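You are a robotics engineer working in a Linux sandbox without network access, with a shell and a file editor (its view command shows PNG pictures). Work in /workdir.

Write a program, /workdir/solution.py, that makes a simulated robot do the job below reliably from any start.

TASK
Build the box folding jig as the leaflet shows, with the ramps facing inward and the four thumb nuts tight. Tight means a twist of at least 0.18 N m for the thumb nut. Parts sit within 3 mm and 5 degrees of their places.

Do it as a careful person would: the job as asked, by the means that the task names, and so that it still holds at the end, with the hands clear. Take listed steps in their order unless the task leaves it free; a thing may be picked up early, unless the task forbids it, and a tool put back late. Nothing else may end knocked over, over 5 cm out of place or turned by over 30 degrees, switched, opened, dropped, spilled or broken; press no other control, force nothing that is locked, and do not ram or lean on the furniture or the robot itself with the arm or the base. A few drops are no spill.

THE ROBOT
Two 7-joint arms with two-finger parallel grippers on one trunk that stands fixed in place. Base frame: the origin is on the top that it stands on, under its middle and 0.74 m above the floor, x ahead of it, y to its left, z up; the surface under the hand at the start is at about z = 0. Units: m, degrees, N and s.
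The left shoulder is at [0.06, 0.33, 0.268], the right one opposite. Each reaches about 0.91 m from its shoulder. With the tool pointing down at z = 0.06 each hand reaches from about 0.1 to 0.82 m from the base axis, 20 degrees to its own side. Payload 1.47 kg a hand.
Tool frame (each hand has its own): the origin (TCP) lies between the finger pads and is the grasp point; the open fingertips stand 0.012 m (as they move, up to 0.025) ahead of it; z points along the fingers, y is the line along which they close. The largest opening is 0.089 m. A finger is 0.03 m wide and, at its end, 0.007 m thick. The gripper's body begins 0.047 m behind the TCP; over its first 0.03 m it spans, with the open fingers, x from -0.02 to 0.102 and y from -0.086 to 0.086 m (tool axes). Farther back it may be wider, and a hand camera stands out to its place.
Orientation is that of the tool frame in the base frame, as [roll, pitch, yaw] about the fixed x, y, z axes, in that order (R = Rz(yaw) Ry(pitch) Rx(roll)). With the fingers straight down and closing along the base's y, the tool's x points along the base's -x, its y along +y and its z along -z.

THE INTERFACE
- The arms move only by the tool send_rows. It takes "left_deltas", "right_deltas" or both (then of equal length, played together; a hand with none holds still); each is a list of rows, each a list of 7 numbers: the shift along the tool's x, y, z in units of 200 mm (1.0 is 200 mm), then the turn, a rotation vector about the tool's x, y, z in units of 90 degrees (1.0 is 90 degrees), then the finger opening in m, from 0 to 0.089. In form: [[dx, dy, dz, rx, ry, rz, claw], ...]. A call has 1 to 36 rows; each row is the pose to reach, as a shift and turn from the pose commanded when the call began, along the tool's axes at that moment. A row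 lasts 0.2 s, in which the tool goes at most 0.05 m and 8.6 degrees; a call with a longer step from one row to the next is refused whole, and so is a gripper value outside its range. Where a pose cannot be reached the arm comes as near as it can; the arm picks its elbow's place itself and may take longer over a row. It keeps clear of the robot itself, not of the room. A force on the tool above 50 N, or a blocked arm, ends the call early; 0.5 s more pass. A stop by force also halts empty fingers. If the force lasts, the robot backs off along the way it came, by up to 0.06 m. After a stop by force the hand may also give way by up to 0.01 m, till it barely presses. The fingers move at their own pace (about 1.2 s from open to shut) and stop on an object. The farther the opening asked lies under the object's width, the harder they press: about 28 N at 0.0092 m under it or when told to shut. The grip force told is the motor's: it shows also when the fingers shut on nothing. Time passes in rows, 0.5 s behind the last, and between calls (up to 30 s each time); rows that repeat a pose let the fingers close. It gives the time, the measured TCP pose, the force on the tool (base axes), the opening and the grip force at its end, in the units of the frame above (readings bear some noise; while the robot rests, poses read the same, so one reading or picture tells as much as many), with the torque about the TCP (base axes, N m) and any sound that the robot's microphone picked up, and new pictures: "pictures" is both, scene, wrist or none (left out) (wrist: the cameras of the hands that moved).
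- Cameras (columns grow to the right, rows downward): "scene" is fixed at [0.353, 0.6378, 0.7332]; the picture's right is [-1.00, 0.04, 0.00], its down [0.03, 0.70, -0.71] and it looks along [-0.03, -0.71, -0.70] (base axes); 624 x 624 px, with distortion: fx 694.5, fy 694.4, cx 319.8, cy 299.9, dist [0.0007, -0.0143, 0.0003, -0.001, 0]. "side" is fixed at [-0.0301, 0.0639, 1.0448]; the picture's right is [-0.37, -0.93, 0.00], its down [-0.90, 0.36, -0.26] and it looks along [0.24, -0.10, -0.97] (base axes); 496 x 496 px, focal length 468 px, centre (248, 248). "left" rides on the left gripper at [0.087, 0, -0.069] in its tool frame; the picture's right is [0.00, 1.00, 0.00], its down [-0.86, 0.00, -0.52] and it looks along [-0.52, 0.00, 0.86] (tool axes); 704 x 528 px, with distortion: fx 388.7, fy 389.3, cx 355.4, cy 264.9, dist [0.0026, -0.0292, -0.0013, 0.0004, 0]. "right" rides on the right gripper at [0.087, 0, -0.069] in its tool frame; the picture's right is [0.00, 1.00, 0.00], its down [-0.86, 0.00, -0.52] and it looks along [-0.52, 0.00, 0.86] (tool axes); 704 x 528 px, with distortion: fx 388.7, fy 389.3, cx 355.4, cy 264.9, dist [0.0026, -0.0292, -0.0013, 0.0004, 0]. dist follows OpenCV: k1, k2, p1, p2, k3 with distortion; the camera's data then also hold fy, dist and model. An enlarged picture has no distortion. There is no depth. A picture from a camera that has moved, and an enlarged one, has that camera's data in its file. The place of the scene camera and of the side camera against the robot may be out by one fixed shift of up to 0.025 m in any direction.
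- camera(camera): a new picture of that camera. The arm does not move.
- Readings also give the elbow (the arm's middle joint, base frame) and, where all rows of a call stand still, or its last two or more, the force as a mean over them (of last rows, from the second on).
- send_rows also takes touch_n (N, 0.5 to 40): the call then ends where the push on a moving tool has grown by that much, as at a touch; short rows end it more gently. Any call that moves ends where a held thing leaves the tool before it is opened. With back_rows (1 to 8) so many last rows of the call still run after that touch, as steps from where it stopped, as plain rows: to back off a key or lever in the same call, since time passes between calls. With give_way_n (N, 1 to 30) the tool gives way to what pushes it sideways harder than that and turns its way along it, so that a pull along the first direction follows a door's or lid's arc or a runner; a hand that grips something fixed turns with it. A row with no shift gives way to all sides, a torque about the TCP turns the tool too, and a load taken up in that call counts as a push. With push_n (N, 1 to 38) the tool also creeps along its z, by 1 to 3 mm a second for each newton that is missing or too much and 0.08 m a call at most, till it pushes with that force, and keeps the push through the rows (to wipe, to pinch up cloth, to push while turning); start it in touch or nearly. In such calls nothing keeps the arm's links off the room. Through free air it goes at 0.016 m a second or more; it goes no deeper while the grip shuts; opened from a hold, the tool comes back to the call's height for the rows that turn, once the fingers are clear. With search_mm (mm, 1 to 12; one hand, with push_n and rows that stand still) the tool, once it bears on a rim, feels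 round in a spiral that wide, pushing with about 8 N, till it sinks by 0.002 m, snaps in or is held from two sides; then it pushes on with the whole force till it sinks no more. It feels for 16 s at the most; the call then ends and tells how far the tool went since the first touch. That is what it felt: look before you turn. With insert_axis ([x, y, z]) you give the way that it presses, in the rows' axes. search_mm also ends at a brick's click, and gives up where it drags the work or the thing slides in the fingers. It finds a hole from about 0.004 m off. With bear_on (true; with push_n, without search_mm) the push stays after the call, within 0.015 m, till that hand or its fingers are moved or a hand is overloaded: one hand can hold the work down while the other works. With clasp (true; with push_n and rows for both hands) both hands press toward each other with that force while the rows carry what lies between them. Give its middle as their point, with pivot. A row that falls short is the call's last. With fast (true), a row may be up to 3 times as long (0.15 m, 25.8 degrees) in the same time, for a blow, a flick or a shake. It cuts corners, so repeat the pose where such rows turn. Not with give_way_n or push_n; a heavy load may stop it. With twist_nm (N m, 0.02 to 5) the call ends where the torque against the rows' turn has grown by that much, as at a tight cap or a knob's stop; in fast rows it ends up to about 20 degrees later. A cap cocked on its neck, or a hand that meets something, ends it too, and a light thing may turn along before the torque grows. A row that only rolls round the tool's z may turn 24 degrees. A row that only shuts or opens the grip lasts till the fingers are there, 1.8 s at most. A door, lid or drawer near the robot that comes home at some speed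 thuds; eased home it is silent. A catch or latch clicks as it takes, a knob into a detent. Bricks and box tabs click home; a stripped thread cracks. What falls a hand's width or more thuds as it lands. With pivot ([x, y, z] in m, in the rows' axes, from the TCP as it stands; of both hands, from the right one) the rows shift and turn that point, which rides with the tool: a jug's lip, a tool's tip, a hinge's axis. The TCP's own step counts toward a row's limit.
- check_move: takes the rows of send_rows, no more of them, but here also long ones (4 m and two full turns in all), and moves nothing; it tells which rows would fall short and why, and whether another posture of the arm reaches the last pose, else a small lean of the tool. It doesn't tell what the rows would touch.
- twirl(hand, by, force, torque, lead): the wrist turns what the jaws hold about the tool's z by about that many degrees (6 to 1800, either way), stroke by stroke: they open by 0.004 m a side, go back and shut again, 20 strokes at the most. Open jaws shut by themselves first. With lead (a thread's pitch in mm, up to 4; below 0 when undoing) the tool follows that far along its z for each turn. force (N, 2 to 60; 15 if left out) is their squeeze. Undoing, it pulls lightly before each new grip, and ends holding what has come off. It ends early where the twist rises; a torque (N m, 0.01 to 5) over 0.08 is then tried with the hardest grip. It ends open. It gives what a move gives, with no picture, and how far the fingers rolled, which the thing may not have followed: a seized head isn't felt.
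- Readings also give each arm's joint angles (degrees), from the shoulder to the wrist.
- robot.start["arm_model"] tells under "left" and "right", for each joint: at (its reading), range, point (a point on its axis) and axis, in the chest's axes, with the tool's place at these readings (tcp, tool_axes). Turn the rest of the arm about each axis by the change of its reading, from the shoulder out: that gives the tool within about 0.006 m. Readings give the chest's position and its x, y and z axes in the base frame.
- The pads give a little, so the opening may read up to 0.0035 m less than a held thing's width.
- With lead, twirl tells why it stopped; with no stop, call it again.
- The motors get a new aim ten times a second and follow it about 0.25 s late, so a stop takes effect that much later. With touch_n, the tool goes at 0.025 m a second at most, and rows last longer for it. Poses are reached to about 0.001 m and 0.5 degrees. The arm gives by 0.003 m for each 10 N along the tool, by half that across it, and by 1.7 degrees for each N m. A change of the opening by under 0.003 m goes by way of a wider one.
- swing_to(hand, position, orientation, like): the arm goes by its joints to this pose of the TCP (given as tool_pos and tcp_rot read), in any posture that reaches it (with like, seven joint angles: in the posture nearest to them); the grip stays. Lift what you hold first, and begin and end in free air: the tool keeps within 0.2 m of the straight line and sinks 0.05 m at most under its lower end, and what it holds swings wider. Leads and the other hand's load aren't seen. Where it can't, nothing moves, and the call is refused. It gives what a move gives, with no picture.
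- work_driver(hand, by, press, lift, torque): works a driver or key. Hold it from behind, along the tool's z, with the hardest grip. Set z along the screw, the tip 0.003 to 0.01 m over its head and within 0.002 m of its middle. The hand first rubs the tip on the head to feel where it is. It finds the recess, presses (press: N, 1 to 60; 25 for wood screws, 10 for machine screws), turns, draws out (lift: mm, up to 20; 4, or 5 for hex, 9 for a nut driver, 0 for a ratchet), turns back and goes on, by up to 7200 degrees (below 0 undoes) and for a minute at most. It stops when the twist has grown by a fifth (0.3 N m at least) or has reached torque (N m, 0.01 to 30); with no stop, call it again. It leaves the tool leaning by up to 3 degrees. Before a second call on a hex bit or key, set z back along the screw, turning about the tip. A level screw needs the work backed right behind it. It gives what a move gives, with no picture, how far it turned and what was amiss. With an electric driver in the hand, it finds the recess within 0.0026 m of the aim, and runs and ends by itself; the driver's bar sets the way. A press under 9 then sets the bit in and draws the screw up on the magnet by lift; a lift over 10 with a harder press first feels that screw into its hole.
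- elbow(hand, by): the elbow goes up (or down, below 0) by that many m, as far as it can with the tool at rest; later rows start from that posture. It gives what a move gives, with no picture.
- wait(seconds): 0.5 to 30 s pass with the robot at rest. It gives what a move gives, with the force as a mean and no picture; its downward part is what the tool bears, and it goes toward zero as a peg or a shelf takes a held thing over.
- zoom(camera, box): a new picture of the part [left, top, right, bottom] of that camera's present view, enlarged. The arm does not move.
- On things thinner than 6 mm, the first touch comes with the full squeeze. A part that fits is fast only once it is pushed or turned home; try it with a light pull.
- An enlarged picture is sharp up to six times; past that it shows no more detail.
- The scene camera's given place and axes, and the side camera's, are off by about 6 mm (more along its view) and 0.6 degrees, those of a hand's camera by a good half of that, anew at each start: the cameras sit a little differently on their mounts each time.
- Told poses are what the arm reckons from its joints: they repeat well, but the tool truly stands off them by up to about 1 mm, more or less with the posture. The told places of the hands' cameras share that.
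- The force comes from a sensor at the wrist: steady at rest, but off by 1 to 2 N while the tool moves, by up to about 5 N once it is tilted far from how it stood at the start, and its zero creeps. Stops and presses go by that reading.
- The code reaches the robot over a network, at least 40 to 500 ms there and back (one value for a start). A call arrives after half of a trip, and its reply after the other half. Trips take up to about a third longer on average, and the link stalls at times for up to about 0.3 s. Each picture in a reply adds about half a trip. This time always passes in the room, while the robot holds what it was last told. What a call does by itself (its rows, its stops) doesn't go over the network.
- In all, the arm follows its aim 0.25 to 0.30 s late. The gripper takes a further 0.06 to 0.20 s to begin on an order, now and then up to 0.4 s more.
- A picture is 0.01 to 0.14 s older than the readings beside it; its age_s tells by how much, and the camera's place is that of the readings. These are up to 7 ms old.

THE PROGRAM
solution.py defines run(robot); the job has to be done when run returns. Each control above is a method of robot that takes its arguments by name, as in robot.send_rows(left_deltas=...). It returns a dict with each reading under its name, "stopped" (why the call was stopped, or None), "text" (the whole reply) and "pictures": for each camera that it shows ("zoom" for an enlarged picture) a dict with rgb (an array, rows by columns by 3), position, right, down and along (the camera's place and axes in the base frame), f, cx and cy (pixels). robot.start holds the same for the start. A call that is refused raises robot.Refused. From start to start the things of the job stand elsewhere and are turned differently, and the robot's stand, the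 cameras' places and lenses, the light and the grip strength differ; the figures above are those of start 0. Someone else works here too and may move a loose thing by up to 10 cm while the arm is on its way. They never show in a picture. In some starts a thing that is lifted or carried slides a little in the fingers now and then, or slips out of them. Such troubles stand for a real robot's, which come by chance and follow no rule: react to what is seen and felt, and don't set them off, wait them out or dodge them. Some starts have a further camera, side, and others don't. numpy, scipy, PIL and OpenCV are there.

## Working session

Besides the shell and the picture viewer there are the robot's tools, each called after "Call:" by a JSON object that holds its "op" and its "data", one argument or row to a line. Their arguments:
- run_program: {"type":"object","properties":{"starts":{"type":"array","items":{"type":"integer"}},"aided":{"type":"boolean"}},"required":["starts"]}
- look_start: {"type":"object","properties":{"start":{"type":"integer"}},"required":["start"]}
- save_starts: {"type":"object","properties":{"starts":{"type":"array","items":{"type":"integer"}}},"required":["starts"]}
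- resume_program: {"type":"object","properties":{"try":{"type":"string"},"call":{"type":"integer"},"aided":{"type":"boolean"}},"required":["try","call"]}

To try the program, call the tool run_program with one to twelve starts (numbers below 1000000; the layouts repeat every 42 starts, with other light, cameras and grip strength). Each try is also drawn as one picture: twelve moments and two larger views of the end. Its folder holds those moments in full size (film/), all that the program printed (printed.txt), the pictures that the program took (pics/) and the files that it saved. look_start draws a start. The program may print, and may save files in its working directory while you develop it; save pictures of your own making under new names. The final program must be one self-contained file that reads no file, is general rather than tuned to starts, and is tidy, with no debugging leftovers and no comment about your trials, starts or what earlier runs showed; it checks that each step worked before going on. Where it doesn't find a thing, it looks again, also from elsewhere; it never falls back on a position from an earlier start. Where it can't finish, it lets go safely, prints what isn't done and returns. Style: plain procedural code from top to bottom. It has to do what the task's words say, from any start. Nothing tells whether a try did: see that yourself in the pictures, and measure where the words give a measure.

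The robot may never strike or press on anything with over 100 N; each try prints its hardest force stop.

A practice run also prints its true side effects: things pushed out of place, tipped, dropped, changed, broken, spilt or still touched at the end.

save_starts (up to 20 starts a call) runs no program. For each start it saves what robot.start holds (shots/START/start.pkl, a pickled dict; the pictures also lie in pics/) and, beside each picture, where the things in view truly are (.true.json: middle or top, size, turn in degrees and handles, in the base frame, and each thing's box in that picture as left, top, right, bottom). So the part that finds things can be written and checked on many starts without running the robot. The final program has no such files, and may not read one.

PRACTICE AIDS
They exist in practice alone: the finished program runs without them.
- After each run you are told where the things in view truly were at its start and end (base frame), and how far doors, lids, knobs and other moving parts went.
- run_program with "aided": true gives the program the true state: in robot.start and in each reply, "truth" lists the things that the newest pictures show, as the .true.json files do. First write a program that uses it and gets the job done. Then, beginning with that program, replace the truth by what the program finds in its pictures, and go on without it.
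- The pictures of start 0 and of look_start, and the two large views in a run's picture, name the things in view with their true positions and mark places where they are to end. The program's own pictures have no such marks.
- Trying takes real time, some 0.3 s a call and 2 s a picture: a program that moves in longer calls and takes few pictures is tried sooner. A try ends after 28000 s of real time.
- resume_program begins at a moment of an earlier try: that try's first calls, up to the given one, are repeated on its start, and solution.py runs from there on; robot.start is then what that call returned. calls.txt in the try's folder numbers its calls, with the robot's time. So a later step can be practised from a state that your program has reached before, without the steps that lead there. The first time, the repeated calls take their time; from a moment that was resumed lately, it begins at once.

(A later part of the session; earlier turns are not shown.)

```bash
cd /workdir && cat src/6_job.py
```

```text
# ---------------------------------------------------------------- looking around

SURVEY = (("left", (500, -30)), ("left", (220, -30)), ("left", (260, 380)), ("left", (500, 330)),
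          ("right", (500, -300)), ("right", (260, -280)), ("right", (480, -600)), ("right", (170, -580)))


def look_at(job, hands, point, distance, **angles):
    """A list with one view of a point of the table, or with none if no hand gets there."""
    hand = go_and_face(job, hands, (point[0], point[1], 0), distance, **angles)
    if hand and not held_by(job, hand):
        set_claw(job, hand, WIDE_OPEN)
    return [take_view(job, hand)] if hand else []


def look_from_two_sides(job, point, distance, turn=0):
    hands = [hand for hand in HANDS if held_by(job, hand)] or HANDS
    views = look_at(job, hands, point, distance, bearings=range(turn, turn + 360, 45))
    if views:
        facing = int(yaw_of(tool_pose(job, views[0].hand)))
        views += look_at(job, hands, point, distance, leans=(25, 12), bearings=range(facing + 90, facing + 271, 30))
    return views


def look_everywhere(job, lean):
    return [view for hand, point in SURVEY for view in look_at(job, [hand], point, 470, leans=(lean, lean + 12))]


def calibration_views(job, hand):
    """Views of the base with the wrist turned three ways."""
    poses = [frame((*job.base[:2, 3], 190), (0, 0, yaw)) @ POINT_DOWN for yaw in range(0, 360, 30)]
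    costs, postures = reach_options(job, hand, poses, poses, obstacles(job))
    views = []
    for wrist in np.array([120, 0, -120]) * (1 if posture_of(job, hand)[6] > 0 else -1):
        best = np.argmin(costs + np.abs(postures[:, 6] - wrist) / 10)
        if costs[best] < 20 and travel(job, hand, postures[best], poses[best]):
            views.append(take_view(job, hand))
        else:
            views += look_at(job, [hand], job.base[:2, 3], 350, leans=(20, 35), bearings=range(wrist, wrist + 120, 20))
    return views


def calibrate(job, views):
    """Finds how the cameras sit on their mounts: so that all views show the base in one place."""
    studs, sightings = np.array([(101 * sx, 81 * sy, DECK) for sx, sy in CORNERS]), []
    for view in views:
        fits = [fit(job, [view], "base", frame((6 * sx, 6 * sy, 0)) @ job.base, (20, 20, 10, 0.5, 0.5, 5),
                    reaches=(14, 10, 8, 6, 4, 3, 2, 2))
                for sx, sy in ((0, 0), *CORNERS) if in_sight(job, view, job.base[:3, 3])]
        pose, support = max(fits, key=lambda result: result[1], default=(None, 0))
        if support > 0.5:
            sightings.append((view, apply(inverse(camera_of(job, view)) @ pose, studs)))

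    def adopt(values):
        job.base = frame((*values[:2], 0), (0, 0, values[2]))
        job.mounts = {hand: frame(*mount) for hand, mount in zip(HANDS, values[3:].reshape(2, 2, 3))}
        misses = [(apply(camera_of(job, view), seen) - apply(job.base, studs)) * (330 / seen[:, 2].mean()) ** 2
                  for view, seen in sightings]
        return np.r_[np.ravel(misses), values[3:] / np.tile((3, 3, 5, 0.3, 0.3, 0.3), 2)]

    adopt(least_squares(adopt, np.r_[job.base[:2, 3], yaw_of(job.base), np.zeros(12)], loss="soft_l1", f_scale=2).x)


def survey(job):
    """Finds the base, the leaflet, the walls, the boards and the parts, and how the cameras sit.
    Till the room has been seen, the hands keep high and away from the table's rim."""
    job.corner, job.leaflet = [680, 610, 0], [block((200, 900), (-1200, 1200), (0, 280))]
    for hand in HANDS:
        glide(job, hand, raised(job.aim[hand], max(0, 340 - job.aim[hand][2, 3])), 45)
    views = []
    for lean in (8, 22, -8):
        views += look_everywhere(job, lean)
        bases = views and sweep(job, views, "base", range(0, 180, 4))
        leaflets = views and sweep(job, views, "leaflet", range(-45, 46, 3))
        if bases and leaflets:
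            break
    if not bases:
        raise GiveUp("the jig's base was not found")
    job.base = bases[0]
    job.leaflet = [body for pose in leaflets for body in placed(SHAPES["leaflet"].solids, pose)]
    find_walls(job, views)
    views += calibration_views(job, "right") + calibration_views(job, "left")
    calibrate(job, views)
    job.leaflet = [body for pose in leaflets
                   for body in placed(SHAPES["leaflet"].solids, fit(job, views, "leaflet", pose, LEVEL)[0])]
    job.boards = [body for pose in sweep(job, views, "board", range(0, 180, 3), 2)
                  for body in placed(SHAPES["board"].solids, pose)]
    for kind in ("short fence", "clamp", "long fence", "nut"):
        find_parts(job, views, kind)


def loose_parts(job, kinds):
    return [part for part in job.parts if part.kind in kinds and part.seat is None and not part.hand]


def count_of(job, kind):
    return sum(part.kind == kind for part in job.parts)


def search(job, kind, rounds):
    """Looks for a missing part: where one was last seen, on the jig, then all over the table."""
    known, job.just_lost = count_of(job, kind), False
    for turn, lean in ((0, 8), (20, 22), (10, -8))[:rounds]:
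        for point, distance in ((job.last_seen, 380), (job.base[:3, 3], 440), (None, None)):
            views = look_from_two_sides(job, point, distance, turn) if distance else look_everywhere(job, lean)
            find_parts(job, views, kind)
            if count_of(job, kind) > known:
                return True
    return False


def follow_base(job, views):
    """Corrects the base's pose by the first of these views that shows it there; False if none does.
    Each view is off by the play of its arm, so the others are shifted to agree with that one."""
    screens = TRUNK + [body for part in job.parts for body in placed(SHAPES[part.kind].solids, pose_of(job, part))]
    guess, found = frame((*job.base[:2, 3], 0), (0, 0, yaw_of(job.base))), False
    for view in views:
        pose, support = fit(job, [view], "base", guess, (2, 2, 0.4, 0.02, 0.02, 0.5), screens, (7, 5, 4, 3, 2, 2))
        if support > 0.4:
            job.base, found = job.base if found else pose, True
            shift = job.base @ inverse(pose)
            view.told, view.fingers = shift @ view.told, placed(view.fingers, shift)
    return found


def find_base_again(job):
    views = look_from_two_sides(job, job.base[:3, 3], 440)
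    if views and not follow_base(job, views):
        job.base = (sweep(job, views, "base", yaw_of(job.base) + np.arange(-88, 89, 4)) + [job.base])[0]


def look_again(job, hand, part):
    """Checks from close by that a loose part lies where it was seen, and refines its pose."""
    view, before = take_view(job, hand), part.pose
    guesses = [before] + lying_poses(job, part.kind, middle_of(part.kind, before))
    pose, quality = locate(job, [view], part, guesses, 20)
    if quality < 0.42:
        forget(job, part)
        find_parts(job, [view], part.kind)
        return False
    if np.linalg.norm(middle_of(part.kind, pose) - middle_of(part.kind, before)) > 4:
        part.views = []
    part.views = [view] + part.views[:2]
    if len(part.views) > 1:
        pose, _ = locate(job, part.views, part, [pose, before], 2)
    part.pose = levelled(job, part.kind, pose)
    return True


def turned_round(kind, poses):
    """A fence looks much the same with its ramp on the other side, and a nut upside down."""
    turn = frame((0, 0, 14), (0, 180, 0)) if kind == "nut" else spin(180)
    return poses + [pose @ turn for pose in poses if kind != "clamp"]


def check_hold(job, part):
    """Measures how a part sits in the fingers and returns the view, or None if it is gone."""
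    hand, tool = part.hand, tool_pose(job, part.hand)
    if has_slipped(job, hand):
        forget(job, part)
        withdraw(job, hand, distance=max(0, 150 - tool[2, 3]))
        set_claw(job, hand, part.width)
        return None
    view, pads = take_view(job, hand), tool @ frame((0, 0, 15))
    guesses = [pads @ frame((0, 0, slide), (0, tip, 0)) @ inverse(pads) @ tool @ part.pose
               for tip in sorted(range(-45, 46, 5), key=abs) for slide in (0, -4, 4, 9)]
    pose, part.quality = locate(job, [view], part, turned_round(part.kind, guesses), 12, (3, 0.7, 3, 1, 5, 1.5), tool)
    if part.quality > 0.3:
        part.pose = inverse(tool) @ pose
    return view


def clamp_under(job, nut):
    return next((part for part in job.parts if part.kind == "clamp" and part.seat == nut.seat), None)


def check_skew(job, clamp, views):
    """Measures by what angle a clamp is turned about its stud; one that lies square enough gets 0."""
    square = pose_of(job, clamp)
    guesses = [square @ spin(angle) for angle in sorted(range(-90, 91, 3), key=abs)]
    pose, quality = locate(job, views, clamp, guesses, 0, (0.7, 0.7, 0.4, 0.2, 0.2, 6))
    skew = difference(square, pose)[5]
    clamp.skew = skew if abs(skew) > 2.7 and quality > 0.4 and clamp.skews < 8 else 0
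    clamp.skews += bool(clamp.skew)


def check_seat(job, part, views):
    """Whether a part sits in its place; if it does not, it counts as loose again."""
    seat = job.base @ part.pose
    guesses = [raised(seat, height) for height in (0, -8, -4, 4, 8, 12)]
    guesses = guesses if part.kind == "nut" else turned_round(part.kind, guesses)
    pose, part.quality = locate(job, views, part, guesses, 2, (1, 1, 2, 1.5, 1.5, 2))
    if part.quality > 0.3 and sits_in(job, part.kind, pose, part.seat):
        part.tight = part.tight and pose[2, 3] < seat[2, 3] + THREAD_LENGTH / 2
        if part.tight and clamp_under(job, part):
            check_skew(job, clamp_under(job, part), views)
        return True
    part.pose, part.seat, part.tight, part.views = pose, None, False, views
    if part.quality < 0.45:
        forget(job, part)
    return False


def inspect(job, kinds):
    """Looks at the jig from two sides and tells whether the parts of these kinds sit in their places."""
    views = look_from_two_sides(job, job.base[:3, 3], 340)
    if not follow_base(job, views):
        find_base_again(job)
    return all([check_seat(job, part, views) for part in job.parts
                if views and part.kind in kinds and part.seat is not None])


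# ---------------------------------------------------------------- handling parts

HOVER = {"long fence": 24, "short fence": 24, "clamp": 42, "nut": 18}


def go_to(job, way):
    """Brings a hand to the start of a way, with empty fingers open as wide as the way needs."""
    hand = way.hand
    if not held_by(job, hand):
        set_claw(job, hand, way.opening)
    shift, turn = apart(tool_pose(job, hand), way.entry)
    if shift < 30 and turn < 20 and np.abs(posture_of(job, hand) - way.posture).max() < 35:
        return glide(job, hand, way.entry)
    return travel(job, hand, way.posture, way.entry)


def withdraw(job, hand, direction=(0, 0, 1), distance=LIFT):
    return glide(job, hand, frame(np.multiply(direction, distance)) @ job.aim[hand], 20)


def take_hold(job, part, way):
    """Goes in by touch from the start of a way, closes the fingers and tells whether they hold the part."""
    set_claw(job, way.hand, way.opening)
    if not glide(job, way.hand, way.tool, 5, touch_n=6) and not job.reading["stopped"]:
        job.refused.append((way.hand, way.posture))
    if apart(tool_pose(job, way.hand), way.tool)[0] < 3:
        set_claw(job, way.hand, 0)
        if abs(opening_of(job, way.hand) - way.grip.width) < 6:
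            return True
        set_claw(job, way.hand, way.opening)
    job.missed.append(way.tool)
    return False


def pick_up(job, part, way, targets):
    for _ in range(3):
        if not go_to(job, way) or not look_again(job, way.hand, part):
            return
        looked, way = way, best_pick(job, part, targets)
        if way is None:
            return
        if way.hand == looked.hand and apart(way.entry, looked.entry)[0] < 20:
            break
    if not go_to(job, way):
        return
    if take_hold(job, part, way):
        part.hand, part.pose, part.width = way.hand, inverse(way.grip.pose), way.grip.width
    withdraw(job, way.hand, way.up)
    if not part.hand:
        look_again(job, way.hand, part)


def release(job, part, direction=(0, 0, 1)):
    hand = part.hand
    part.pose, part.hand, part.views = pose_of(job, part), None, []
    set_claw(job, hand, max(part.width, opening_of(job, hand)) + 7)
    withdraw(job, hand, direction)


def sink_onto(job, hand, goal):
    """Lowers a held part by touch; if it stops early, it feels around for the hole."""
    lag = (job.aim[hand] - tool_pose(job, hand))[:2, 3]
    glide(job, hand, frame((*0.7 * lag, -1.5)) @ goal, 3, touch_n=4)
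    if tool_pose(job, hand)[2, 3] - goal[2, 3] > 3 and not has_slipped(job, hand):
        send(job, hand, np.zeros((2, 6)), push_n=8, search_mm=3, insert_axis=(-job.aim[hand][2, :3]).tolist())


def fit_in_place(job, part, way, seat):
    """Carries a part over its pins or its stud, lines it up by sight, lowers it and lets go."""
    hand, place = way.hand, inverse(job.base) @ way.pose
    if not go_to(job, way):
        return
    for _ in range(3):
        for height in (HOVER[part.kind], None):
            view = check_hold(job, part)
            if view is None:
                return
            if not follow_base(job, [view]) and height:
                find_base_again(job)
                return
            goal = job.base @ place @ inverse(part.pose)
            if np.greater(apart(goal, way.tool), (6, 8)).any():
                glide(job, hand, way.entry)
                return
            if height:
                glide(job, hand, raised(goal, height), 12)
        sink_onto(job, hand, goal)
        if not check_hold(job, part):
            return
        offset = middle_of(part.kind, pose_of(job, part)) - middle_of(part.kind, job.base @ place)
        if offset[2] < 3.5 and np.linalg.norm(offset[:2]) < 7:
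            release(job, part)
            part.pose, part.seat = place, seat
            views = [take_view(job, hand)]
            follow_base(job, views)
            check_seat(job, part, views)
            return
        withdraw(job, hand, distance=way.entry[2, 3] - job.aim[hand][2, 3])
    job.missed.append(way.tool)
    put_aside(job, part)


def put_aside(job, part, rolls=(0, 180, 90, -90), may_tip=True):
    """Lays a held part down at a free place, where either hand can take it afresh.
    If the hand cannot lean far enough to lay it flat, it is set down a little tipped."""
    for tip, roll, overhang in product((0, 15, -15, 30, -30) if may_tip else (0,), rolls, (0, 5)):
        places = [raised(place, overhang) for place in free_places(job, part, roll)]
        for way in ways(job, part.hand, part, places, [present_grip(part, tip)], (10,))[:3]:
            if go_to(job, way) or has_slipped(job, way.hand):
                if check_hold(job, part):
                    goal = raised(way.pose @ present_grip(part, tip).pose, -2 - overhang)
                    if np.less(apart(goal, way.tool), (20, 15)).all():
                        glide(job, way.hand, goal, 4, touch_n=5)
                        release(job, part, way.up)
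                return True
    return False


def meetings(job, part):
    """Pairs of ways, the best first, by which both hands can hold a part in the air."""
    giver, taker, solids = part.hand, OTHER[part.hand], obstacles(job, part)
    held, pairs = present_grip(part), []
    for extra, grip in second_grips(part.kind, held)[:3]:
        level = Rotation.align_vectors([(0, 0, -1)], [held.pose[:3, 2] + grip.pose[:3, 2]])[0].as_rotvec(degrees=True)
        poses = np.array([frame((x, y, z), (0, 0, yaw)) @ frame(turn=level) @ frame(-SHAPES[part.kind].middle)
                          for x, y, z, yaw in product((280, 370), (-60, 60), (170, 260), range(0, 360, 30))])
        gives, takes = poses @ held.pose, poses @ grip.pose
        entries = takes @ frame((0, 0, -LIFT))
        give_costs, give_postures = reach_options(job, giver, gives, gives @ frame((0, 0, -LIFT)), solids, None)
        take_costs, take_postures = reach_options(job, taker, entries, takes, solids, None)
        first, radii = arm_balls(job.arms[giver], give_postures)
        second, _ = arm_balls(job.arms[taker], solve_arm(job.arms[taker], takes, take_postures)[0])
        room = np.minimum(ball_gap(first[:, :HAND], radii[:HAND], second, radii),
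                          ball_gap(second[:, :HAND], radii[:HAND], first, radii))
        for k, cost in enumerate(extra + give_costs + take_costs + np.clip(120 - room, 0, None) / 15):
            if cost < 30 and room[k] > 40:
                pairs.append((cost, SimpleNamespace(hand=giver, entry=gives[k], posture=give_postures[k]),
                              SimpleNamespace(hand=taker, entry=entries[k], posture=take_postures[k], grip=grip,
                                              opening=grip.width + 20)))
    return sorted(pairs, key=lambda pair: pair[0])


def hand_over(job, part):
    """Passes a part that lay on its side or its top to the other hand, which takes it upright."""
    for _, give, take in meetings(job, part)[:3]:
        met = go_to(job, give) and travel(job, take.hand, take.posture, take.entry, clear_other=False)
        if not met and not has_slipped(job, give.hand):
            continue
        if not check_hold(job, part):
            return True
        take.tool = min((pose @ take.grip.pose for pose in turned_round(part.kind, [pose_of(job, part)])),
                        key=lambda tool: apart(tool, take.entry)[1])
        entry = take.tool @ frame((0, 0, -LIFT))
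        if np.less(apart(entry, take.entry), (25, 15)).all() and glide(job, take.hand, entry):
            if take_hold(job, part, take):
                pose = inverse(tool_pose(job, take.hand)) @ pose_of(job, part)
                release(job, part, -give.entry[:3, 2])
                part.hand, part.pose, part.width = take.hand, pose, take.grip.width
                park(job, give.hand)
                return True
            glide(job, take.hand, entry)
        park(job, take.hand)
        break
    return False


def deliver(job, part, kind):
    """Takes a held part to a seat, or one step nearer to that."""
    if not check_hold(job, part):
        return
    targets = seat_poses(job, kind) if part.kind == kind and part.quality > 0.3 else []
    options = ways(job, part.hand, part, targets, [present_grip(part)], (7,))
    if options:
        fit_in_place(job, part, options[0], free_seats(job, kind)[options[0].index])
    elif not (put_aside(job, part, (0,), part.kind == "nut") or hand_over(job, part) or put_aside(job, part)):
        raise GiveUp(f"a {part.kind} could not be set down")


def fetch(job, kind):
    """Picks up a part of a kind, or else a part that lies in the way of one."""
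    parts, targets, plans = loose_parts(job, [kind]), seat_poses(job, kind), []
    if not parts or (job.just_lost and count_of(job, kind) < PARTS[kind]):
        if not search(job, kind, 1 if parts else 3) and not parts:
            raise GiveUp(f"a {kind} was not found")
        return
    for part in sorted(parts, key=lambda part: part.misses - part.quality - 2 * (part.pose[2, 3] > 25)):
        way = best_pick(job, part, targets)
        if way:
            plans.append((way.cost + 10 * part.misses, part, way, targets))
            if way.cost < 15:
                break
    if not plans:
        for other in loose_parts(job, set(PARTS) - {kind}):
            distance = min(apart(other.pose, part.pose)[0] for part in parts)
            way = best_pick(job, other, []) if distance < 150 else None
            if way:
                plans.append((distance, other, way, []))
    if not plans:
        job.blocked += 1
        if job.blocked > 2:
            raise GiveUp(f"no hand can get hold of a {kind}")
        for part in parts:
            forget(job, part)
        return
    _, part, way, targets = min(plans, key=lambda plan: plan[0])
    pick_up(job, part, way, targets)
    part.misses += not part.hand


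def turning_ways(job, nut):
    """The ways, cheapest first, to stand over a nut, each with the longest stroke that keeps the hand clear.
    A wrist that is far round turns half a turn back by itself, so it needs room on all sides."""
    solids, yaws, found = obstacles(job, nut), np.arange(0, 360, 15), []
    tools = job.base @ raised(SEATS["nut"][nut.seat], 22) @ np.array([spin(yaw) @ POINT_DOWN for yaw in yaws])
    for hand in HANDS:
        costs, postures = reach_options(job, hand, raised(tools, LIFT), tools, solids)
        for k in np.flatnonzero(costs < 60):
            low = solve_arm(job.arms[hand], tools[k:k + 1], postures[k:k + 1])[0]
            gaps = arm_gaps(job, hand, low + np.outer(yaws - 180, np.eye(7)[6]), solids, PARK_POSTURE)
            stroke = int(np.abs(yaws - 180)[gaps.min(0) < 4].min(initial=735) - 15)
            if stroke >= (30 if abs(postures[k, 6]) < 90 else 180):
                cost = costs[k] + 300 / stroke + abs(postures[k, 6]) / 60 + apart(tool_pose(job, hand), tools[k])[0] / 100
                found.append(SimpleNamespace(hand=hand, tool=tools[k], entry=raised(tools[k], LIFT),
                                             posture=postures[k], opening=42, stroke=stroke, cost=cost))
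    return by_cost(found)


def square_up(job, clamp):
    """Turns a clamp that lies askew back about its stud: shut fingers push the arm that stands out."""
    square, side, height = pose_of(job, clamp), np.sign(clamp.skew), 3 + fingertip_lead(0)
    beside = frame((26.2, -30, height)) if side > 0 else frame((-30, 26.2, height), (0, 0, 90))
    pushes = [SimpleNamespace(pose=beside @ spin(yaw) @ POINT_DOWN, width=0, cost=0) for yaw in (0, 180)]
    angles = np.linspace(clamp.skew + 9 * side, 0, 4)
    for way in by_cost(way for hand in HANDS for way in ways(job, hand, clamp, [square @ spin(angles[0])], pushes, (0,))):
        if go_to(job, way):
            for angle in angles:
                if not glide(job, way.hand, square @ spin(angle) @ way.grip.pose, 4, touch_n=6):
                    break
            glide(job, way.hand, square @ spin(5 * side) @ inverse(square) @ job.aim[way.hand])
            withdraw(job, way.hand)
            return


def turn_nut(job, nut, way, place, angle):
    """Turns a nut by up to an angle, in strokes that keep the hand clear. Below 0 it is undone."""
    hand, stroke = way.hand, min(way.stroke, abs(angle) // 3)
    manner = (dict(by=stroke, lead=THREAD_PITCH, torque=NUT_TORQUE) if angle > 0
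              else dict(by=-stroke, force=40, torque=2.5 * NUT_TORQUE))
    for _ in range(abs(angle) // stroke):
        centred = min((job.base @ place @ spin(yaw) for yaw in (0, 180)), key=lambda tool: apart(tool, job.aim[hand])[1])
        if not glide(job, hand, centred, 5, touch_n=8):
            break
        nut.tight = "torque asked for" in (call(job, "twirl", hand=hand, **manner)["stopped"] or "")
        job.aim[hand] = tool_pose(job, hand)
        if nut.tight:
            nut.pose = raised(SEATS["nut"][nut.seat], -THREAD_LENGTH)
            break
    withdraw(job, hand)


def tighten(job, nut):
    """Runs a nut down its stud till the twist is reached. A clamp that lies askew is freed and put right first."""
    options, clamp = turning_ways(job, nut), clamp_under(job, nut)
    if not options or job.tightenings >= 14:
        raise GiveUp("a thumb nut could not be tightened")
    way, place = options[0], inverse(job.base) @ options[0].tool
    if not go_to(job, way):
        return
    views = [take_view(job, way.hand)]
    if not follow_base(job, views):
        find_base_again(job)
        return
    check_skew(job, clamp, views)
    if clamp.skew:
        if nut.tight:
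            turn_nut(job, nut, way, place, -90)
        square_up(job, clamp)
    elif not nut.tight:
        job.tightenings += 1
        turn_nut(job, nut, way, place, 3600)
        views = [take_view(job, way.hand)]
        follow_base(job, views)
        check_seat(job, nut, views)


# ---------------------------------------------------------------- the job

def complete(job, kind):
    """Does one step of the leaflet: whatever comes next, till a look shows all parts of a kind in place."""
    job.refused, job.missed, job.blocked = [], [], 0
    for _ in range(20 + 15 * PARTS[kind]):
        held = [part for part in job.parts if part.hand]
        nuts = [part for part in job.parts if part.kind == kind == "nut" and part.seat is not None]
        slack = [nut for nut in nuts if not nut.tight or clamp_under(job, nut).skew]
        if held:
            deliver(job, held[0], kind)
        elif slack:
            tighten(job, slack[0])
        elif free_seats(job, kind):
            fetch(job, kind)
        elif inspect(job, [kind]):
            return
    raise GiveUp("too many attempts were needed")


def leave(job):
    """Sets down whatever is still held and takes both hands away from the work."""
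    for hand in HANDS:
        part = held_by(job, hand)
        if part and not put_aside(job, part):
            park(job, hand)
            glide(job, hand, raised(job.aim[hand], 25 - job.aim[hand][2, 3]), 10, touch_n=4)
            release(job, part)
        park(job, hand)


def begin(robot):
    job = SimpleNamespace(robot=robot, reading=robot.start, calls=0, base=None, parts=[], corner=None, leaflet=[],
                          boards=[], refused=[], missed=[], blocked=0, tightenings=0, last_seen=(320, 0),
                          just_lost=False)
    job.arms = {hand: read_arm(robot.start, hand) for hand in HANDS}
    job.aim = {hand: tool_pose(job, hand) for hand in HANDS}
    job.claw = {hand: WIDE_OPEN for hand in HANDS}
    job.mounts = {hand: np.eye(4) for hand in HANDS}
    job.casts = {hand: [] for hand in HANDS}
    return job


def run(robot):
    job = begin(robot)
    try:
        survey(job)
        for kind in PARTS:
            complete(job, kind)
        if not inspect(job, PARTS):
            raise GiveUp("the last look showed a part out of place")
        print("The jig is built and its four thumb nuts are tight.")
    except (GiveUp, robot.Refused) as reason:
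        missing = [f"{len(free_seats(job, kind))} x {kind}" for kind in PARTS if free_seats(job, kind)]
        print(f"Not finished: {reason}. Not in place: {', '.join(missing) or 'nothing'}. "
              f"Tight thumb nuts: {sum(part.tight for part in job.parts)} of 4.")
    leave(job)
```

```bash
cd /workdir && cat src/1_shapes.py src/2_motion.py
```

```text
"""Builds the box folding jig: long fences, short fences, corner clamps, thumb nuts.

Lengths are in millimetres and angles in degrees. A pose is a 4 x 4 matrix.
"""
from itertools import product
from types import SimpleNamespace

import cv2
import numpy as np
from scipy.optimize import least_squares
from scipy.spatial import ConvexHull
from scipy.spatial.transform import Rotation

HANDS = ("left", "right")
OTHER = {"left": "right", "right": "left"}
PARTS = {"long fence": 2, "short fence": 2, "clamp": 4, "nut": 4}
CORNERS = ((1, 1), (-1, 1), (-1, -1), (1, -1))

BOARD_TOP = 8.0
DECK = 28.0
PIN_TOP = 42.0
CLAMP_SEAT = 44.0
THREAD_START = 64.0
STUD_TOP = 72.0
THREAD_LENGTH = 8.0
THREAD_PITCH = 1.25
NUT_TORQUE = 0.26

CAMERA_IN_TOOL = np.array([87.0, 0.0, -69.0])
CAMERA_LEAN = 31.0
WIDE_OPEN = 89.0
PARK_POSTURE = np.array([-40.0, -35.0, 0.0, 125.0, 0.0, 90.0, 0.0])
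MOST_CALLS = 1500


class GiveUp(Exception):
    """The job cannot be finished."""


# ---------------------------------------------------------------- poses

def frame(shift=(0, 0, 0), turn=(0, 0, 0)):
    pose = np.eye(4)
    pose[:3, :3] = cv2.Rodrigues(np.radians(np.asarray(turn, float)))[0]
    pose[:3, 3] = shift
    return pose


def spin(angle):
    return frame(turn=(0, 0, angle))


def raised(pose, height):
    return frame((0, 0, height)) @ pose


def inverse(pose):
    return np.linalg.inv(pose)


def apply(pose, points):
    return np.asarray(points, float) @ pose[:3, :3].T + pose[:3, 3]


def difference(start, end):
    """Shift and turn that lead from one pose to another, in the axes of the first."""
    step = inverse(start) @ end
    return np.r_[step[:3, 3], Rotation.from_matrix(step[:3, :3]).as_rotvec(degrees=True)]


def apart(start, end):
    step = difference(start, end)
    return np.linalg.norm(step[:3]), np.linalg.norm(step[3:])


def tilt_of(pose):
    return np.degrees(np.arccos(np.clip(pose[2, 2], -1, 1)))


def yaw_of(pose):
    return np.degrees(np.arctan2(pose[1, 0], pose[0, 0]))


def unit(vectors):
    return vectors / (np.linalg.norm(vectors, axis=-1, keepdims=True) + 1e-12)


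POINT_DOWN = frame(turn=(180, 0, 0))


# ---------------------------------------------------------------- shapes

def solid(corners):
    """A convex body as its corners and its bounding planes."""
    corners = np.array(corners, float)
    return corners, np.unique(ConvexHull(corners).equations.round(6) + 0.0, axis=0)


def block(x_span, y_span, z_span):
    return solid(list(product(x_span, y_span, z_span)))


def drum(x, y, radius, z_span, sides=12):
    return solid([(x + radius * np.cos(a), y + radius * np.sin(a), z)
                  for a in np.arange(sides) * 2 * np.pi / sides for z in z_span])


def placed(solids, pose):
    return [(apply(pose, corners), planes @ inverse(pose)) for corners, planes in solids]


def edge(*corners, step=2.5):
    """Points along a chain of straight edges, each followed by its direction."""
    rows = []
    for start, end in zip(np.array(corners[:-1], float), np.array(corners[1:], float)):
        count = max(2, int(np.linalg.norm(end - start) / step) - 1)
        rows += [np.r_[start + (end - start) * (k + 1) / (count + 1), unit(end - start)]
                 for k in range(count)]
    return np.array(rows)


def outline(corners, z, step=2.5):
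    return edge(*[(x, y, z) for x, y in [*corners, corners[0]]], step=step)


def ring(x, y, z, radius, count):
    a = np.arange(count) * 2 * np.pi / count
    return np.c_[x + radius * np.cos(a), y + radius * np.sin(a), np.full(count, z),
                 -np.sin(a), np.cos(a), np.zeros(count)]


def shape(solids, edges, posts=(), roughness=0.12):
    """Posts are upright cylinders (x, y, radius, foot, top) whose outline depends on the view."""
    corners = np.vstack([body[0] for body in solids])
    middle = (corners.min(0) + corners.max(0)) / 2
    return SimpleNamespace(solids=solids, edges=np.vstack(edges), posts=posts, corners=corners,
                           middle=middle, roughness=roughness)


def fence_shape(half, height):
    """Origin under the middle of the foot; the ramp faces -y."""
    body = half - 19
    profile = [(15, 16), (15, height), (-1, height), (-15, height - 15), (-15, 16)]
    edges = [outline([(half * sx, 15 * sy) for sx, sy in CORNERS], 0, 3.5)]
    edges += [edge((-body, y, z), (body, y, z), step=3.5) for y, z in profile[1:4]]
    for end in (-1, 1):
        edges.append(edge(*[(end * body, y, z) for y, z in profile + profile[:1]]))
        edges.append(edge((end * body, -15, 16), (end * half, -15, 16),
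                          (end * half, 15, 16), (end * body, 15, 16)))
        edges += [edge((end * half, y, 0), (end * half, y, 16)) for y in (-15, 15)]
        edges.append(ring(end * (half - 10), 0, 16, 4.75, 16))
    return shape([block((-half, half), (-15, 15), (0, 16)),
                  solid([(x, y, z) for x in (-body, body)
                         for y, z in profile[1:4] + [(-15, 0), (15, 0)]])], edges)


def clamp_shape(half=11.75, arm=41.75):
    """Origin under the hole; the arms run along -x and -y."""
    plan = [(half, half), (-arm, half), (-arm, -half), (-half, -half), (-half, -arm), (half, -arm)]
    edges = [outline(plan, 0), outline(plan, 12), ring(0, 0, 12, 4.85, 20)]
    edges += [edge((x, y, 0), (x, y, 12)) for x, y in plan]
    return shape([block((-arm, half), (-half, half), (0, 12)), block((-half, half), (-arm, half), (0, 12))], edges)


def nut_shape():
    """A knurled disc on a low boss."""
    edges = [ring(0, 0, z, radius, count) for z, radius, count
             in ((14, 4.2, 28), (14, 14.5, 79), (3.8, 14.5, 79), (0, 8.8, 44), (0, 4.2, 28))]
    return shape([drum(0, 0, 14.6, (3.8, 14), 36), drum(0, 0, 8.8, (0, 4), 24)], edges, [(0, 0, 14.85, 4, 14)], 0.4)


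def base_shape():
    """Origin on the table under the middle; x runs along the long fences."""
    solids = [block((-130, 130), (-110, 110), (0, DECK - 0.7))]
    edges = [outline([(130 * sx, 110 * sy) for sx, sy in CORNERS], DECK - 0.7, 6),
             outline([(80 * sx, 60 * sy) for sx, sy in CORNERS], DECK + 1.2, 3)]
    posts = []
    for sx, sy in CORNERS:
        for x, y in ((65 * sx, 78 * sy), (98 * sx, 45 * sy)):
            solids.append(drum(x, y, 4, (DECK, PIN_TOP), 6))
            edges.append(ring(x, y, PIN_TOP, 2.8, 8))
        x, y = 101 * sx, 81 * sy
        solids += [drum(x, y, 12, (DECK, CLAMP_SEAT)), drum(x, y, 3.9, (CLAMP_SEAT, STUD_TOP), 8)]
        edges += [ring(x, y, CLAMP_SEAT, 11.9, 16), ring(x, y, STUD_TOP, 3, 10)]
        posts.append((x, y, 3.95, CLAMP_SEAT + 4, STUD_TOP - 2))
    return shape(solids, edges, posts, roughness=0.2)


def board_shape():
    return shape([block((-140, 140), (-90, 90), (0, BOARD_TOP))],
                 [outline([(140 * sx, 90 * sy) for sx, sy in CORNERS], z, 8) for z in (0, BOARD_TOP)],
                 roughness=0.6)


SHEET = frame(turn=(0, -60, 0))
DRAWINGS = [(193, 150, 28, 40), (193, 50, 28, 40), (193, -50, 28, 40), (193, -150, 28, 40),
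            (57, 150, 28, 40), (75, 25, 45, 62), (71, -127, 58, 70), (291, 78, 14, 130)]


def leaflet_shape():
    """Origin under the sheet's lower edge. In the frame SHEET, x runs up the sheet; DRAWINGS are
    the middles and half sizes of what is printed there."""
    edges = [edge(*apply(SHEET, [(x + dx * sx, y + dy * sy, 0) for sx, sy in CORNERS + CORNERS[:1]]), step=8)
             for x, y, dx, dy in ((157, 0, 151, 210), (71, -127, 51, 61))]
    return shape([solid([(x, y, z) for x, z in ((0, 0), (196, 0), (160, 267), (154, 267))
                         for y in (-210, 210)])], edges, roughness=1.0)


SHAPES = {"long fence": fence_shape(75, 52), "short fence": fence_shape(55, 44), "clamp": clamp_shape(),
          "nut": nut_shape(), "base": base_shape(), "board": board_shape(), "leaflet": leaflet_shape()}

SEATS = {
    "long fence": [frame((0, 78, DECK)), frame((0, -78, DECK), (0, 0, 180))],
    "short fence": [frame((98, 0, DECK), (0, 0, -90)), frame((-98, 0, DECK), (0, 0, 90))],
    "clamp": [frame((101 * sx, 81 * sy, CLAMP_SEAT), (0, 0, 90 * k))
              for k, (sx, sy) in enumerate(CORNERS)],
    "nut": [frame((101 * sx, 81 * sy, THREAD_START)) for sx, sy in CORNERS],
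}

TRUNK = [block((-110, 75), (-25, 25), (85, 111)), drum(0, 0, 50, (0, 85)),
         solid([(x + dx, dy, z) for x, z in ((0, 112), (-110, 760)) for dx, dy in product((-18, 18), repeat=2)])]
COLUMNS = [drum(60, y, radius, z_span, 24) for y in (-330, 330)
           for radius, z_span in ((46, (0, 29)), (75, (29, 100)), (63, (100, 200)))]
TRUNK += COLUMNS + [drum(60, y, 66, (0, 14)) for y in (-330, 330)]

# The wall ahead, its shelf and the wall to the left, from the corner where they meet the table.
ROOM = [block((0, 300), (-2500, 300), (0, 1500)), block((-260, 0), (-2500, 0), (740, 1500)),
        block((-2000, 0), (0, 300), (0, 1500))]


def fingertip_lead(opening):
    """How far the fingertips stand ahead of the TCP; the fingers swing on 55 mm links."""
    return np.sqrt(55 ** 2 - (opening / 2 - 9) ** 2) - 30


FINGER_PROFILE = ((0, 7), (6, 7), (9, 11), (21, 11), (30, 12), (38, 16), (47, 24), (56, 34), (70, 42))


def finger_points(opening):
    """Points on both fingers and their links, in the tool frame."""
    return np.array([(x, side * (opening / 2 + share * thick), fingertip_lead(opening) - back)
                     for side in (-1, 1) for back, thick in FINGER_PROFILE
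                     for share in (0, 1) for x in (-15, -5, 5, 15)])


HAND_BALLS = np.array([(0, y, -66, 21) for y in (-48, -24, 0, 24, 48)]
                      + [(0, y, z, 39) for y in (-16, 16) for z in (-100, -125)]
                      + [(0, 0, z, 44) for z in (-155, -185, -215, -245, -270)]
                      + [(89, 0, -76, 24), (68, 0, -98, 20), (46, 0, -115, 20)], float)

# Balls that cover an arm: the place along the link, the place along its joint's axis, the radius.
COLUMN_BALLS = ((200, 0, 48), (130, 0, 48), (65, 0, 56))
UPPER_ARM_BALLS = ((0, 0, 66), (0, 62, 54), (85, 62, 52), (150, 0, 58), (150, 55, 50), (220, 0, 56))
ELBOW_BALLS = ((0, -50, 56), (0, 32, 56))
FOREARM_BALLS = ((290, 0, 58), (230, 0, 50), (170, -15, 48))
WRIST_BALLS = ((115, -45, 42), (60, -50, 44), (0, -40, 54), (0, 35, 54))
ELBOW = len(COLUMN_BALLS + UPPER_ARM_BALLS)
WRIST = ELBOW + len(ELBOW_BALLS + FOREARM_BALLS)
HAND = WRIST + len(WRIST_BALLS)
OWN_MARGIN = 20.0
COLUMN_MARGIN = 7.0


# ---------------------------------------------------------------- the arms and their room

def read_arm(start, hand):
    model = start["arm_model"][hand]
    chest = 1000 * np.array(start["chest position"])
    tool = frame(1000 * np.array(model["tcp"]) + chest)
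    tool[:3, :3] = Rotation.from_matrix(np.array(model["tool_axes"]).T).as_matrix()
    axes = unit(np.array(model["axis"], float))
    limits = np.array(model["range"], float)
    return SimpleNamespace(at=np.array(model["at"]), low=limits[:, 0] + 3, high=limits[:, 1] - 3,
                           points=1000 * np.array(model["point"]) + chest, axes=axes, tool=tool, side=np.sign(axes[0, 2]),
                           skews=np.array([np.cross(np.eye(3), axis) for axis in axes]))


def arm_at(arm, postures):
    """Tool poses, joint points and joint axes for a batch of postures."""
    angles = np.radians(np.atleast_2d(postures) - arm.at)[..., None, None]
    turns = np.eye(3) + np.sin(angles) * arm.skews + (1 - np.cos(angles)) * (arm.skews @ arm.skews)
    links = np.tile(np.eye(4), (len(angles), 7, 1, 1))
    links[..., :3, :3] = turns
    links[..., :3, 3] = arm.points - np.einsum("njab,jb->nja", turns, arm.points)
    for joint in range(1, 7):
        links[:, joint] = links[:, joint - 1] @ links[:, joint]
    points = np.einsum("njab,jb->nja", links[..., :3, :3], arm.points) + links[..., :3, 3]
    return links[:, 6] @ arm.tool, points, np.einsum("njab,jb->nja", links[..., :3, :3], arm.axes)


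def solve_arm(arm, targets, seeds, rounds=14, free_wrist=0):
    """Postures near the seeds that put the tool at the targets, and which of them do."""
    targets, postures = np.array(targets), np.array(seeds, float)
    for turn in range(rounds):
        tools, points, axes = arm_at(arm, postures)
        twist = Rotation.from_matrix(targets[:, :3, :3] @ tools[:, :3, :3].transpose(0, 2, 1))
        error = np.c_[targets[:, :3, 3] - tools[:, :3, 3], 250 * twist.as_rotvec()]
        levers = np.concatenate([np.cross(axes, tools[:, None, :3, 3] - points), 250 * axes], axis=2)
        damping = (25 + 0.02 * (error ** 2).sum(1))[:, None, None] * np.eye(6)
        for _ in range(2):
            pull = np.linalg.solve(levers.transpose(0, 2, 1) @ levers + damping, error[..., None])
            step = np.degrees(levers @ pull)[..., 0]
            levers[((postures <= arm.low) & (step < 0)) | ((postures >= arm.high) & (step > 0))] = 0
        postures += step * np.minimum(1, 25 / (np.abs(step).max(1, keepdims=True) + 1e-9))
        if turn < free_wrist:
            rest = np.degrees((twist.as_rotvec() * axes[:, 6]).sum(1))
            postures[:, 6] = (postures[:, 6] + 0.6 * rest + 180) % 360 - 180
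        postures = np.clip(postures, arm.low, arm.high)
    return postures, np.linalg.norm(error, axis=1) < 1


def arm_balls(arm, postures):
    """Centres and radii of balls that cover the arm from its foot to its hand, without the fingers."""
    tools, points, axes = arm_at(arm, postures)
    links = ((1, np.array((0, 0, -1)), COLUMN_BALLS), (1, arm.side * axes[:, 2], UPPER_ARM_BALLS),
             (3, 0, ELBOW_BALLS), (5, -arm.side * axes[:, 4], FOREARM_BALLS + WRIST_BALLS))
    centres = [points[:, joint] + along * direction + aside * arm.side * axes[:, joint]
               for joint, direction, balls in links for along, aside, _ in balls]
    radii = [radius for _, _, balls in links for _, _, radius in balls]
    return np.hstack([np.stack(centres, axis=1), spread(tools, HAND_BALLS[:, :3])]), np.r_[radii, HAND_BALLS[:, 3]]


def gap_to(solids, points, radii=0.0):
    """Least distance from the solids for each batch of points or balls, counted up to 40 mm."""
    radii = np.broadcast_to(radii, points.shape[1:2])
    low, high = points.min(1) - radii.max() - 40, points.max(1) + radii.max() + 40
    gaps = np.full(len(points), 40.0)
    for corners, planes in solids:
        near = ((low < corners.max(0)) & (high > corners.min(0))).all(1)
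        if near.any():
            distance = (points[near] @ planes[:, :3].T + planes[:, 3]).max(2) - radii
            gaps[near] = np.minimum(gaps[near], distance.min(1))
    return gaps


def spread(poses, points):
    poses = np.asarray(poses)
    return np.einsum("nab,kb->nka", poses[:, :3, :3], points) + poses[:, None, :3, 3]


def pose_of(job, part):
    if part.hand:
        return tool_pose(job, part.hand) @ part.pose
    return part.pose if part.seat is None else job.base @ part.pose


def obstacles(job, without=None):
    solids = TRUNK + placed(ROOM, frame(job.corner)) + job.leaflet + job.boards
    if job.base is not None:
        solids = solids + placed(SHAPES["base"].solids, job.base)
    for part in job.parts:
        if part is not without:
            solids = solids + placed(SHAPES[part.kind].solids, pose_of(job, part))
    return solids


def held_by(job, hand):
    return next((part for part in job.parts if part.hand == hand), None)


def ball_gap(first, first_radii, second, second_radii):
    distance = np.linalg.norm(first[:, :, None] - second[:, None], axis=3)
    return (distance - first_radii[:, None] - second_radii).min((1, 2))


def arm_gaps(job, hand, postures, solids, other_posture):
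    """Room between the arm (without its fingers) and the solids, the table, itself and the other arm."""
    centres, radii = arm_balls(job.arms[hand], postures)
    gaps = [gap_to(solids, centres[:, ELBOW:], radii[ELBOW:]), (centres[:, ELBOW:, 2] - radii[ELBOW:]).min(1),
            gap_to(COLUMNS, centres[:, WRIST:], radii[WRIST:]) - COLUMN_MARGIN,
            ball_gap(centres[:, WRIST:], radii[WRIST:], centres[:, :ELBOW - 1], radii[:ELBOW - 1]) - OWN_MARGIN]
    if other_posture is not None:
        other, _ = arm_balls(job.arms[OTHER[hand]], other_posture)
        gaps.append(ball_gap(centres, radii, other, radii) - OWN_MARGIN)
    return np.array(gaps)


def strain(arm, postures):
    """How awkward postures are: near the joints' limits, twisted, stretched out or bent backward."""
    room = np.minimum(postures - arm.low, arm.high - postures)
    return ((np.clip(1 - room / 18, 0, 1) ** 2).sum(1) * 2 + np.abs(postures[:, [2, 4]]).sum(1) / 70
            + np.clip((55 - postures[:, 3]) / 12, 0, None) + np.clip((-60 - postures[:, 1]) / 15, 0, None)
            + 4 * (postures[:, 5] < 10))


# Postures from which the search for a reach begins: plain, then with the elbow or the wrist turned either way.
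STYLES = np.array([(45, -10, -50, 135, -10, 55, 0), (95, 45, -105, 160, 65, 50, 0),
                   (0, 20, 0, 165, 140, 10, 0), (90, -35, -75, 160, 135, -50, 0)], float)
STYLES = np.vstack([(0, -10, 0, 125, 0, 60, 0), STYLES, STYLES * (-1, 1, -1, 1, -1, 1, 1)])


def reach_options(job, hand, entries, ends, solids, other_posture=PARK_POSTURE):
    """For each pair of poses: cost and entry posture of the best way to go straight between them."""
    arm, count = job.arms[hand], len(entries)
    if not count:
        return np.zeros(0), np.zeros((0, 7))
    entries, ends = np.array(entries), np.array(ends)
    offset = entries[:, :3, 3] - 200 * entries[:, :3, 2] - arm.points[0]
    bearing = np.degrees(np.arctan2(offset[:, 1], offset[:, 0])) * arm.side
    seeds = np.tile(STYLES, (count, 1, 1))
    seeds[..., 0] += bearing[:, None]
    first, good = solve_arm(arm, entries.repeat(len(STYLES), 0), seeds.reshape(-1, 7), 28, 12)
    last, arrives = solve_arm(arm, ends.repeat(len(STYLES), 0), first, 9)
    good &= arrives & (np.abs(last - first).max(1) < 50)
    costs = np.full(len(good), np.inf)
    if good.any():
        gap = np.minimum(arm_gaps(job, hand, first[good], solids, other_posture),
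                         arm_gaps(job, hand, last[good], solids, other_posture)).min(0)
        cost = (np.maximum(strain(arm, first[good]), strain(arm, last[good]))
                + np.abs(first[good] - posture_of(job, hand)).max(1) / 150
                + 4 * np.clip(1 - gap / 30, 0, 1) ** 2)
        costs[good] = np.where(gap > 4, cost, np.inf)
    for refused_hand, posture in job.refused:
        if refused_hand == hand:
            wrists = spread([arm_at(arm, posture)[0][0], *entries], [(0, 0, 0), (0, 0, -200)])
            costs += 5 * (np.abs(wrists[1:] - wrists[0]).max((1, 2)) < 25).repeat(len(STYLES))
            costs += 25 * (np.abs(first - posture).max(1) < 12)
    best = costs.reshape(count, -1).argmin(1) + np.arange(count) * len(STYLES)
    return costs[best], first[best]


# ---------------------------------------------------------------- moving

def call(job, name, **arguments):
    job.calls += 1
    if job.calls == MOST_CALLS:
        raise GiveUp("too many attempts were needed")
    reply = getattr(job.robot, name)(**arguments)
    if "left_tool_pos" in reply:
        job.reading = reply
    return reply


def tool_pose(job, hand):
    pose = frame(1000 * np.array(job.reading[hand + "_tool_pos"]))
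    pose[:3, :3] = Rotation.from_euler("xyz", job.reading[hand + "_tcp_rot"], degrees=True).as_matrix()
    return pose


def posture_of(job, hand):
    return np.array(job.reading[hand + "_joint angles"], float)


def opening_of(job, hand):
    return 1000 * job.reading[hand + "_width"]


def send(job, hand, steps, **options):
    """Plays shifts and turns from the present aim and keeps track of the new aim."""
    rows = [[*(np.asarray(step) / [200, 200, 200, 90, 90, 90]).tolist(), float(job.claw[hand]) / 1000]
            for step in steps]
    reply = call(job, "send_rows", **{hand + "_deltas": rows}, **options)
    job.aim[hand] = job.aim[hand] @ frame(steps[-1][:3], steps[-1][3:])
    shift, turn = apart(job.aim[hand], tool_pose(job, hand))
    arrived = not reply["stopped"] and shift < 3 and turn < 2
    if not arrived or "push_n" in options:
        job.aim[hand] = tool_pose(job, hand)
    return arrived


def glide(job, hand, target, stride=25.0, **options):
    """Moves the tool straight to a pose and tells whether it got there."""
    whole = difference(job.aim[hand], target)
    count = np.ceil(max(np.linalg.norm(whole[:3]) / stride, np.linalg.norm(whole[3:]) / 7))
    count = int(np.clip(count, 1, 35))
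    return send(job, hand, [whole * min(1, (k + 1) / count) for k in range(count + 1)], **options)


def set_claw(job, hand, opening):
    if job.claw[hand] != min(opening, WIDE_OPEN):
        job.claw[hand] = min(opening, WIDE_OPEN)
        send(job, hand, np.zeros((2, 6)))


def between(start, end):
    count = int(np.abs(end - start).max() / 3) + 2
    return np.linspace(start, end, count)


def swing_gaps(job, hand, postures, solids):
    """The least of each of the arm's gaps over some postures, and the same for its fingers and its load."""
    points = finger_points(opening_of(job, hand))[::3]
    load = held_by(job, hand)
    if load:
        points = np.vstack([points, apply(load.pose, SHAPES[load.kind].edges[::4, :3])])
    points = spread(arm_at(job.arms[hand], postures)[0], points)
    return np.r_[gap_to(solids, points).min(), points[..., 2].min(),
                 arm_gaps(job, hand, postures, solids, posture_of(job, OTHER[hand])).min(1)]


def route(job, hand, goal, margin=18, steepest=-0.25):
    """The plainest chain of postures that leads clear of everything to the goal, or None."""
    arm, start = job.arms[hand], posture_of(job, hand)
    solids, ends = obstacles(job, held_by(job, hand)), np.array([start, goal])
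    margins = np.minimum(margin, swing_gaps(job, hand, ends, solids) - 2)
    tools = arm_at(arm, ends)[0]
    firsts, lasts = [[]], [[]]
    for shift in ((0, 0, 60), (0, 0, 140), (-70, 0, 100), (70, 0, 100), (70, 0, 20), (0, 0, 230)):
        postures, reached = solve_arm(arm, frame(shift) @ tools, ends)
        for detours, posture, good in zip((firsts, lasts), postures, reached & (tools[:, 2, 3] + shift[2] < 430)):
            detours += [[posture]] * int(good)
    middles = [[]] + [[np.r_[bearing, PARK_POSTURE[1:6], (start[6] + goal[6]) / 2]]
                      for bearing in ((start[0] + goal[0]) / 2, start[0], goal[0], 0)]
    chains = [np.array([start, *first, *middle, *last, goal]) for first, middle, last in product(firsts, middles, lasts)]
    passable = {}
    for chain in sorted(chains, key=lambda chain: (np.abs(np.diff(chain[:, :6], axis=0)).max(1) + 10).sum()):
        for a, b in zip(chain, chain[1:]):
            if (*a, *b) not in passable:
                downward = arm_at(arm, between(a, b))[0][:, 2, 2].max() < max(steepest, tools[:, 2, 2].max() + 0.1)
                passable[(*a, *b)] = downward and (swing_gaps(job, hand, between(a, b), solids) >= margins).all()
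            if not passable[(*a, *b)]:
                break
        else:
            return list(chain)
    return None


def legs(job, hand, start, end, depth=0):
    """Cuts a swing into pieces in which the tool stays near the straight line and a load tips little."""
    tools = arm_at(job.arms[hand], np.linspace(start, end, 9))[0]
    path, tips = tools[:, :3, 3], held_by(job, hand) and (tools[:, 2, :3] @ tools[0, 2, :3]).min() < 0.88
    bow = np.linalg.norm(path - np.linspace(path[0], path[-1], 9), axis=1).max()
    sag = min(path[0, 2], path[-1, 2]) - path[:, 2].min()
    if depth >= 3 or (bow < 90 and sag < 25 and np.abs(end - start)[:6].max() < 100 and not tips):
        return [end]
    middle = (start + end) / 2
    return legs(job, hand, start, middle, depth + 1) + legs(job, hand, middle, end, depth + 1)


def swing(job, hand, posture, pose=None, halvings=3):
    """Swings an arm to a posture; with a load, a swing that is refused is tried in shorter ones."""
    pose = arm_at(job.arms[hand], posture)[0][0] if pose is None else pose
    try:
        reply = call(job, "swing_to", hand=hand, position=(pose[:3, 3] / 1000).tolist(), like=posture.tolist(),
                     orientation=Rotation.from_matrix(pose[:3, :3]).as_euler("xyz", degrees=True).tolist())
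    except job.robot.Refused:
        return bool(halvings and held_by(job, hand)
                    and swing(job, hand, (posture_of(job, hand) + posture) / 2, None, halvings - 1)
                    and swing(job, hand, posture, pose, halvings - 1))
    arrived = not reply["stopped"] and apart(pose, tool_pose(job, hand))[0] < 4
    job.aim[hand] = pose if arrived else tool_pose(job, hand)
    return arrived and not has_slipped(job, hand)


def has_slipped(job, hand):
    part = held_by(job, hand)
    return part is not None and opening_of(job, hand) < 9


def travel(job, hand, goal, pose=None, clear_other=True):
    """Takes the arm through free air to a posture; the other arm makes way if it has to."""
    other = OTHER[hand]
    mine, radii = arm_balls(job.arms[hand], between(posture_of(job, hand), goal))
    theirs, _ = arm_balls(job.arms[other], posture_of(job, other))
    crowded = clear_other and ball_gap(mine, radii, theirs, radii).min() < 90
    chain = None if crowded else route(job, hand, goal)
    if not chain and clear_other:
        park(job, other)
        chain = route(job, hand, goal)
    chain = chain or route(job, hand, goal, 10, 0.4)
    if chain:
        stops = [stop for a, b in zip(chain, chain[1:]) for stop in legs(job, hand, a, b)]
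        if all(swing(job, hand, stop) for stop in stops[:-1]) and swing(job, hand, goal, pose):
            return True
    if not has_slipped(job, hand):
        job.refused.append((hand, goal))
    return False


def park(job, hand):
    now = posture_of(job, hand)
    goal = np.r_[PARK_POSTURE[:6], np.clip(now[6], -150, 150)]
    return np.abs(now - goal).max() < 12 or travel(job, hand, goal, clear_other=False)


def go_and_face(job, hands, point, distance, leans=(8, 20), bearings=range(0, 360, 30)):
    """Points a hand's camera at a point from above and returns that hand, or None."""
    sight = frame(CAMERA_IN_TOOL, (0, -CAMERA_LEAN, 0)) @ frame((0, 0, distance))
    poses = [frame(point, (0, 0, bearing)) @ POINT_DOWN @ frame(turn=(0, -lean, 0)) @ inverse(sight)
             for lean in leans for bearing in bearings]
    choices = []
    for hand in hands:
        costs, postures = reach_options(job, hand, poses, poses, obstacles(job, held_by(job, hand)))
        costs += np.repeat(np.arange(len(leans)), len(bearings))
        choices += [(cost, hand, posture, pose) for cost, posture, pose in zip(costs, postures, poses) if cost < 20]
    for _, hand, posture, pose in sorted(choices, key=lambda choice: choice[0])[:3]:
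        if travel(job, hand, posture, pose):
            return hand
    return None
```

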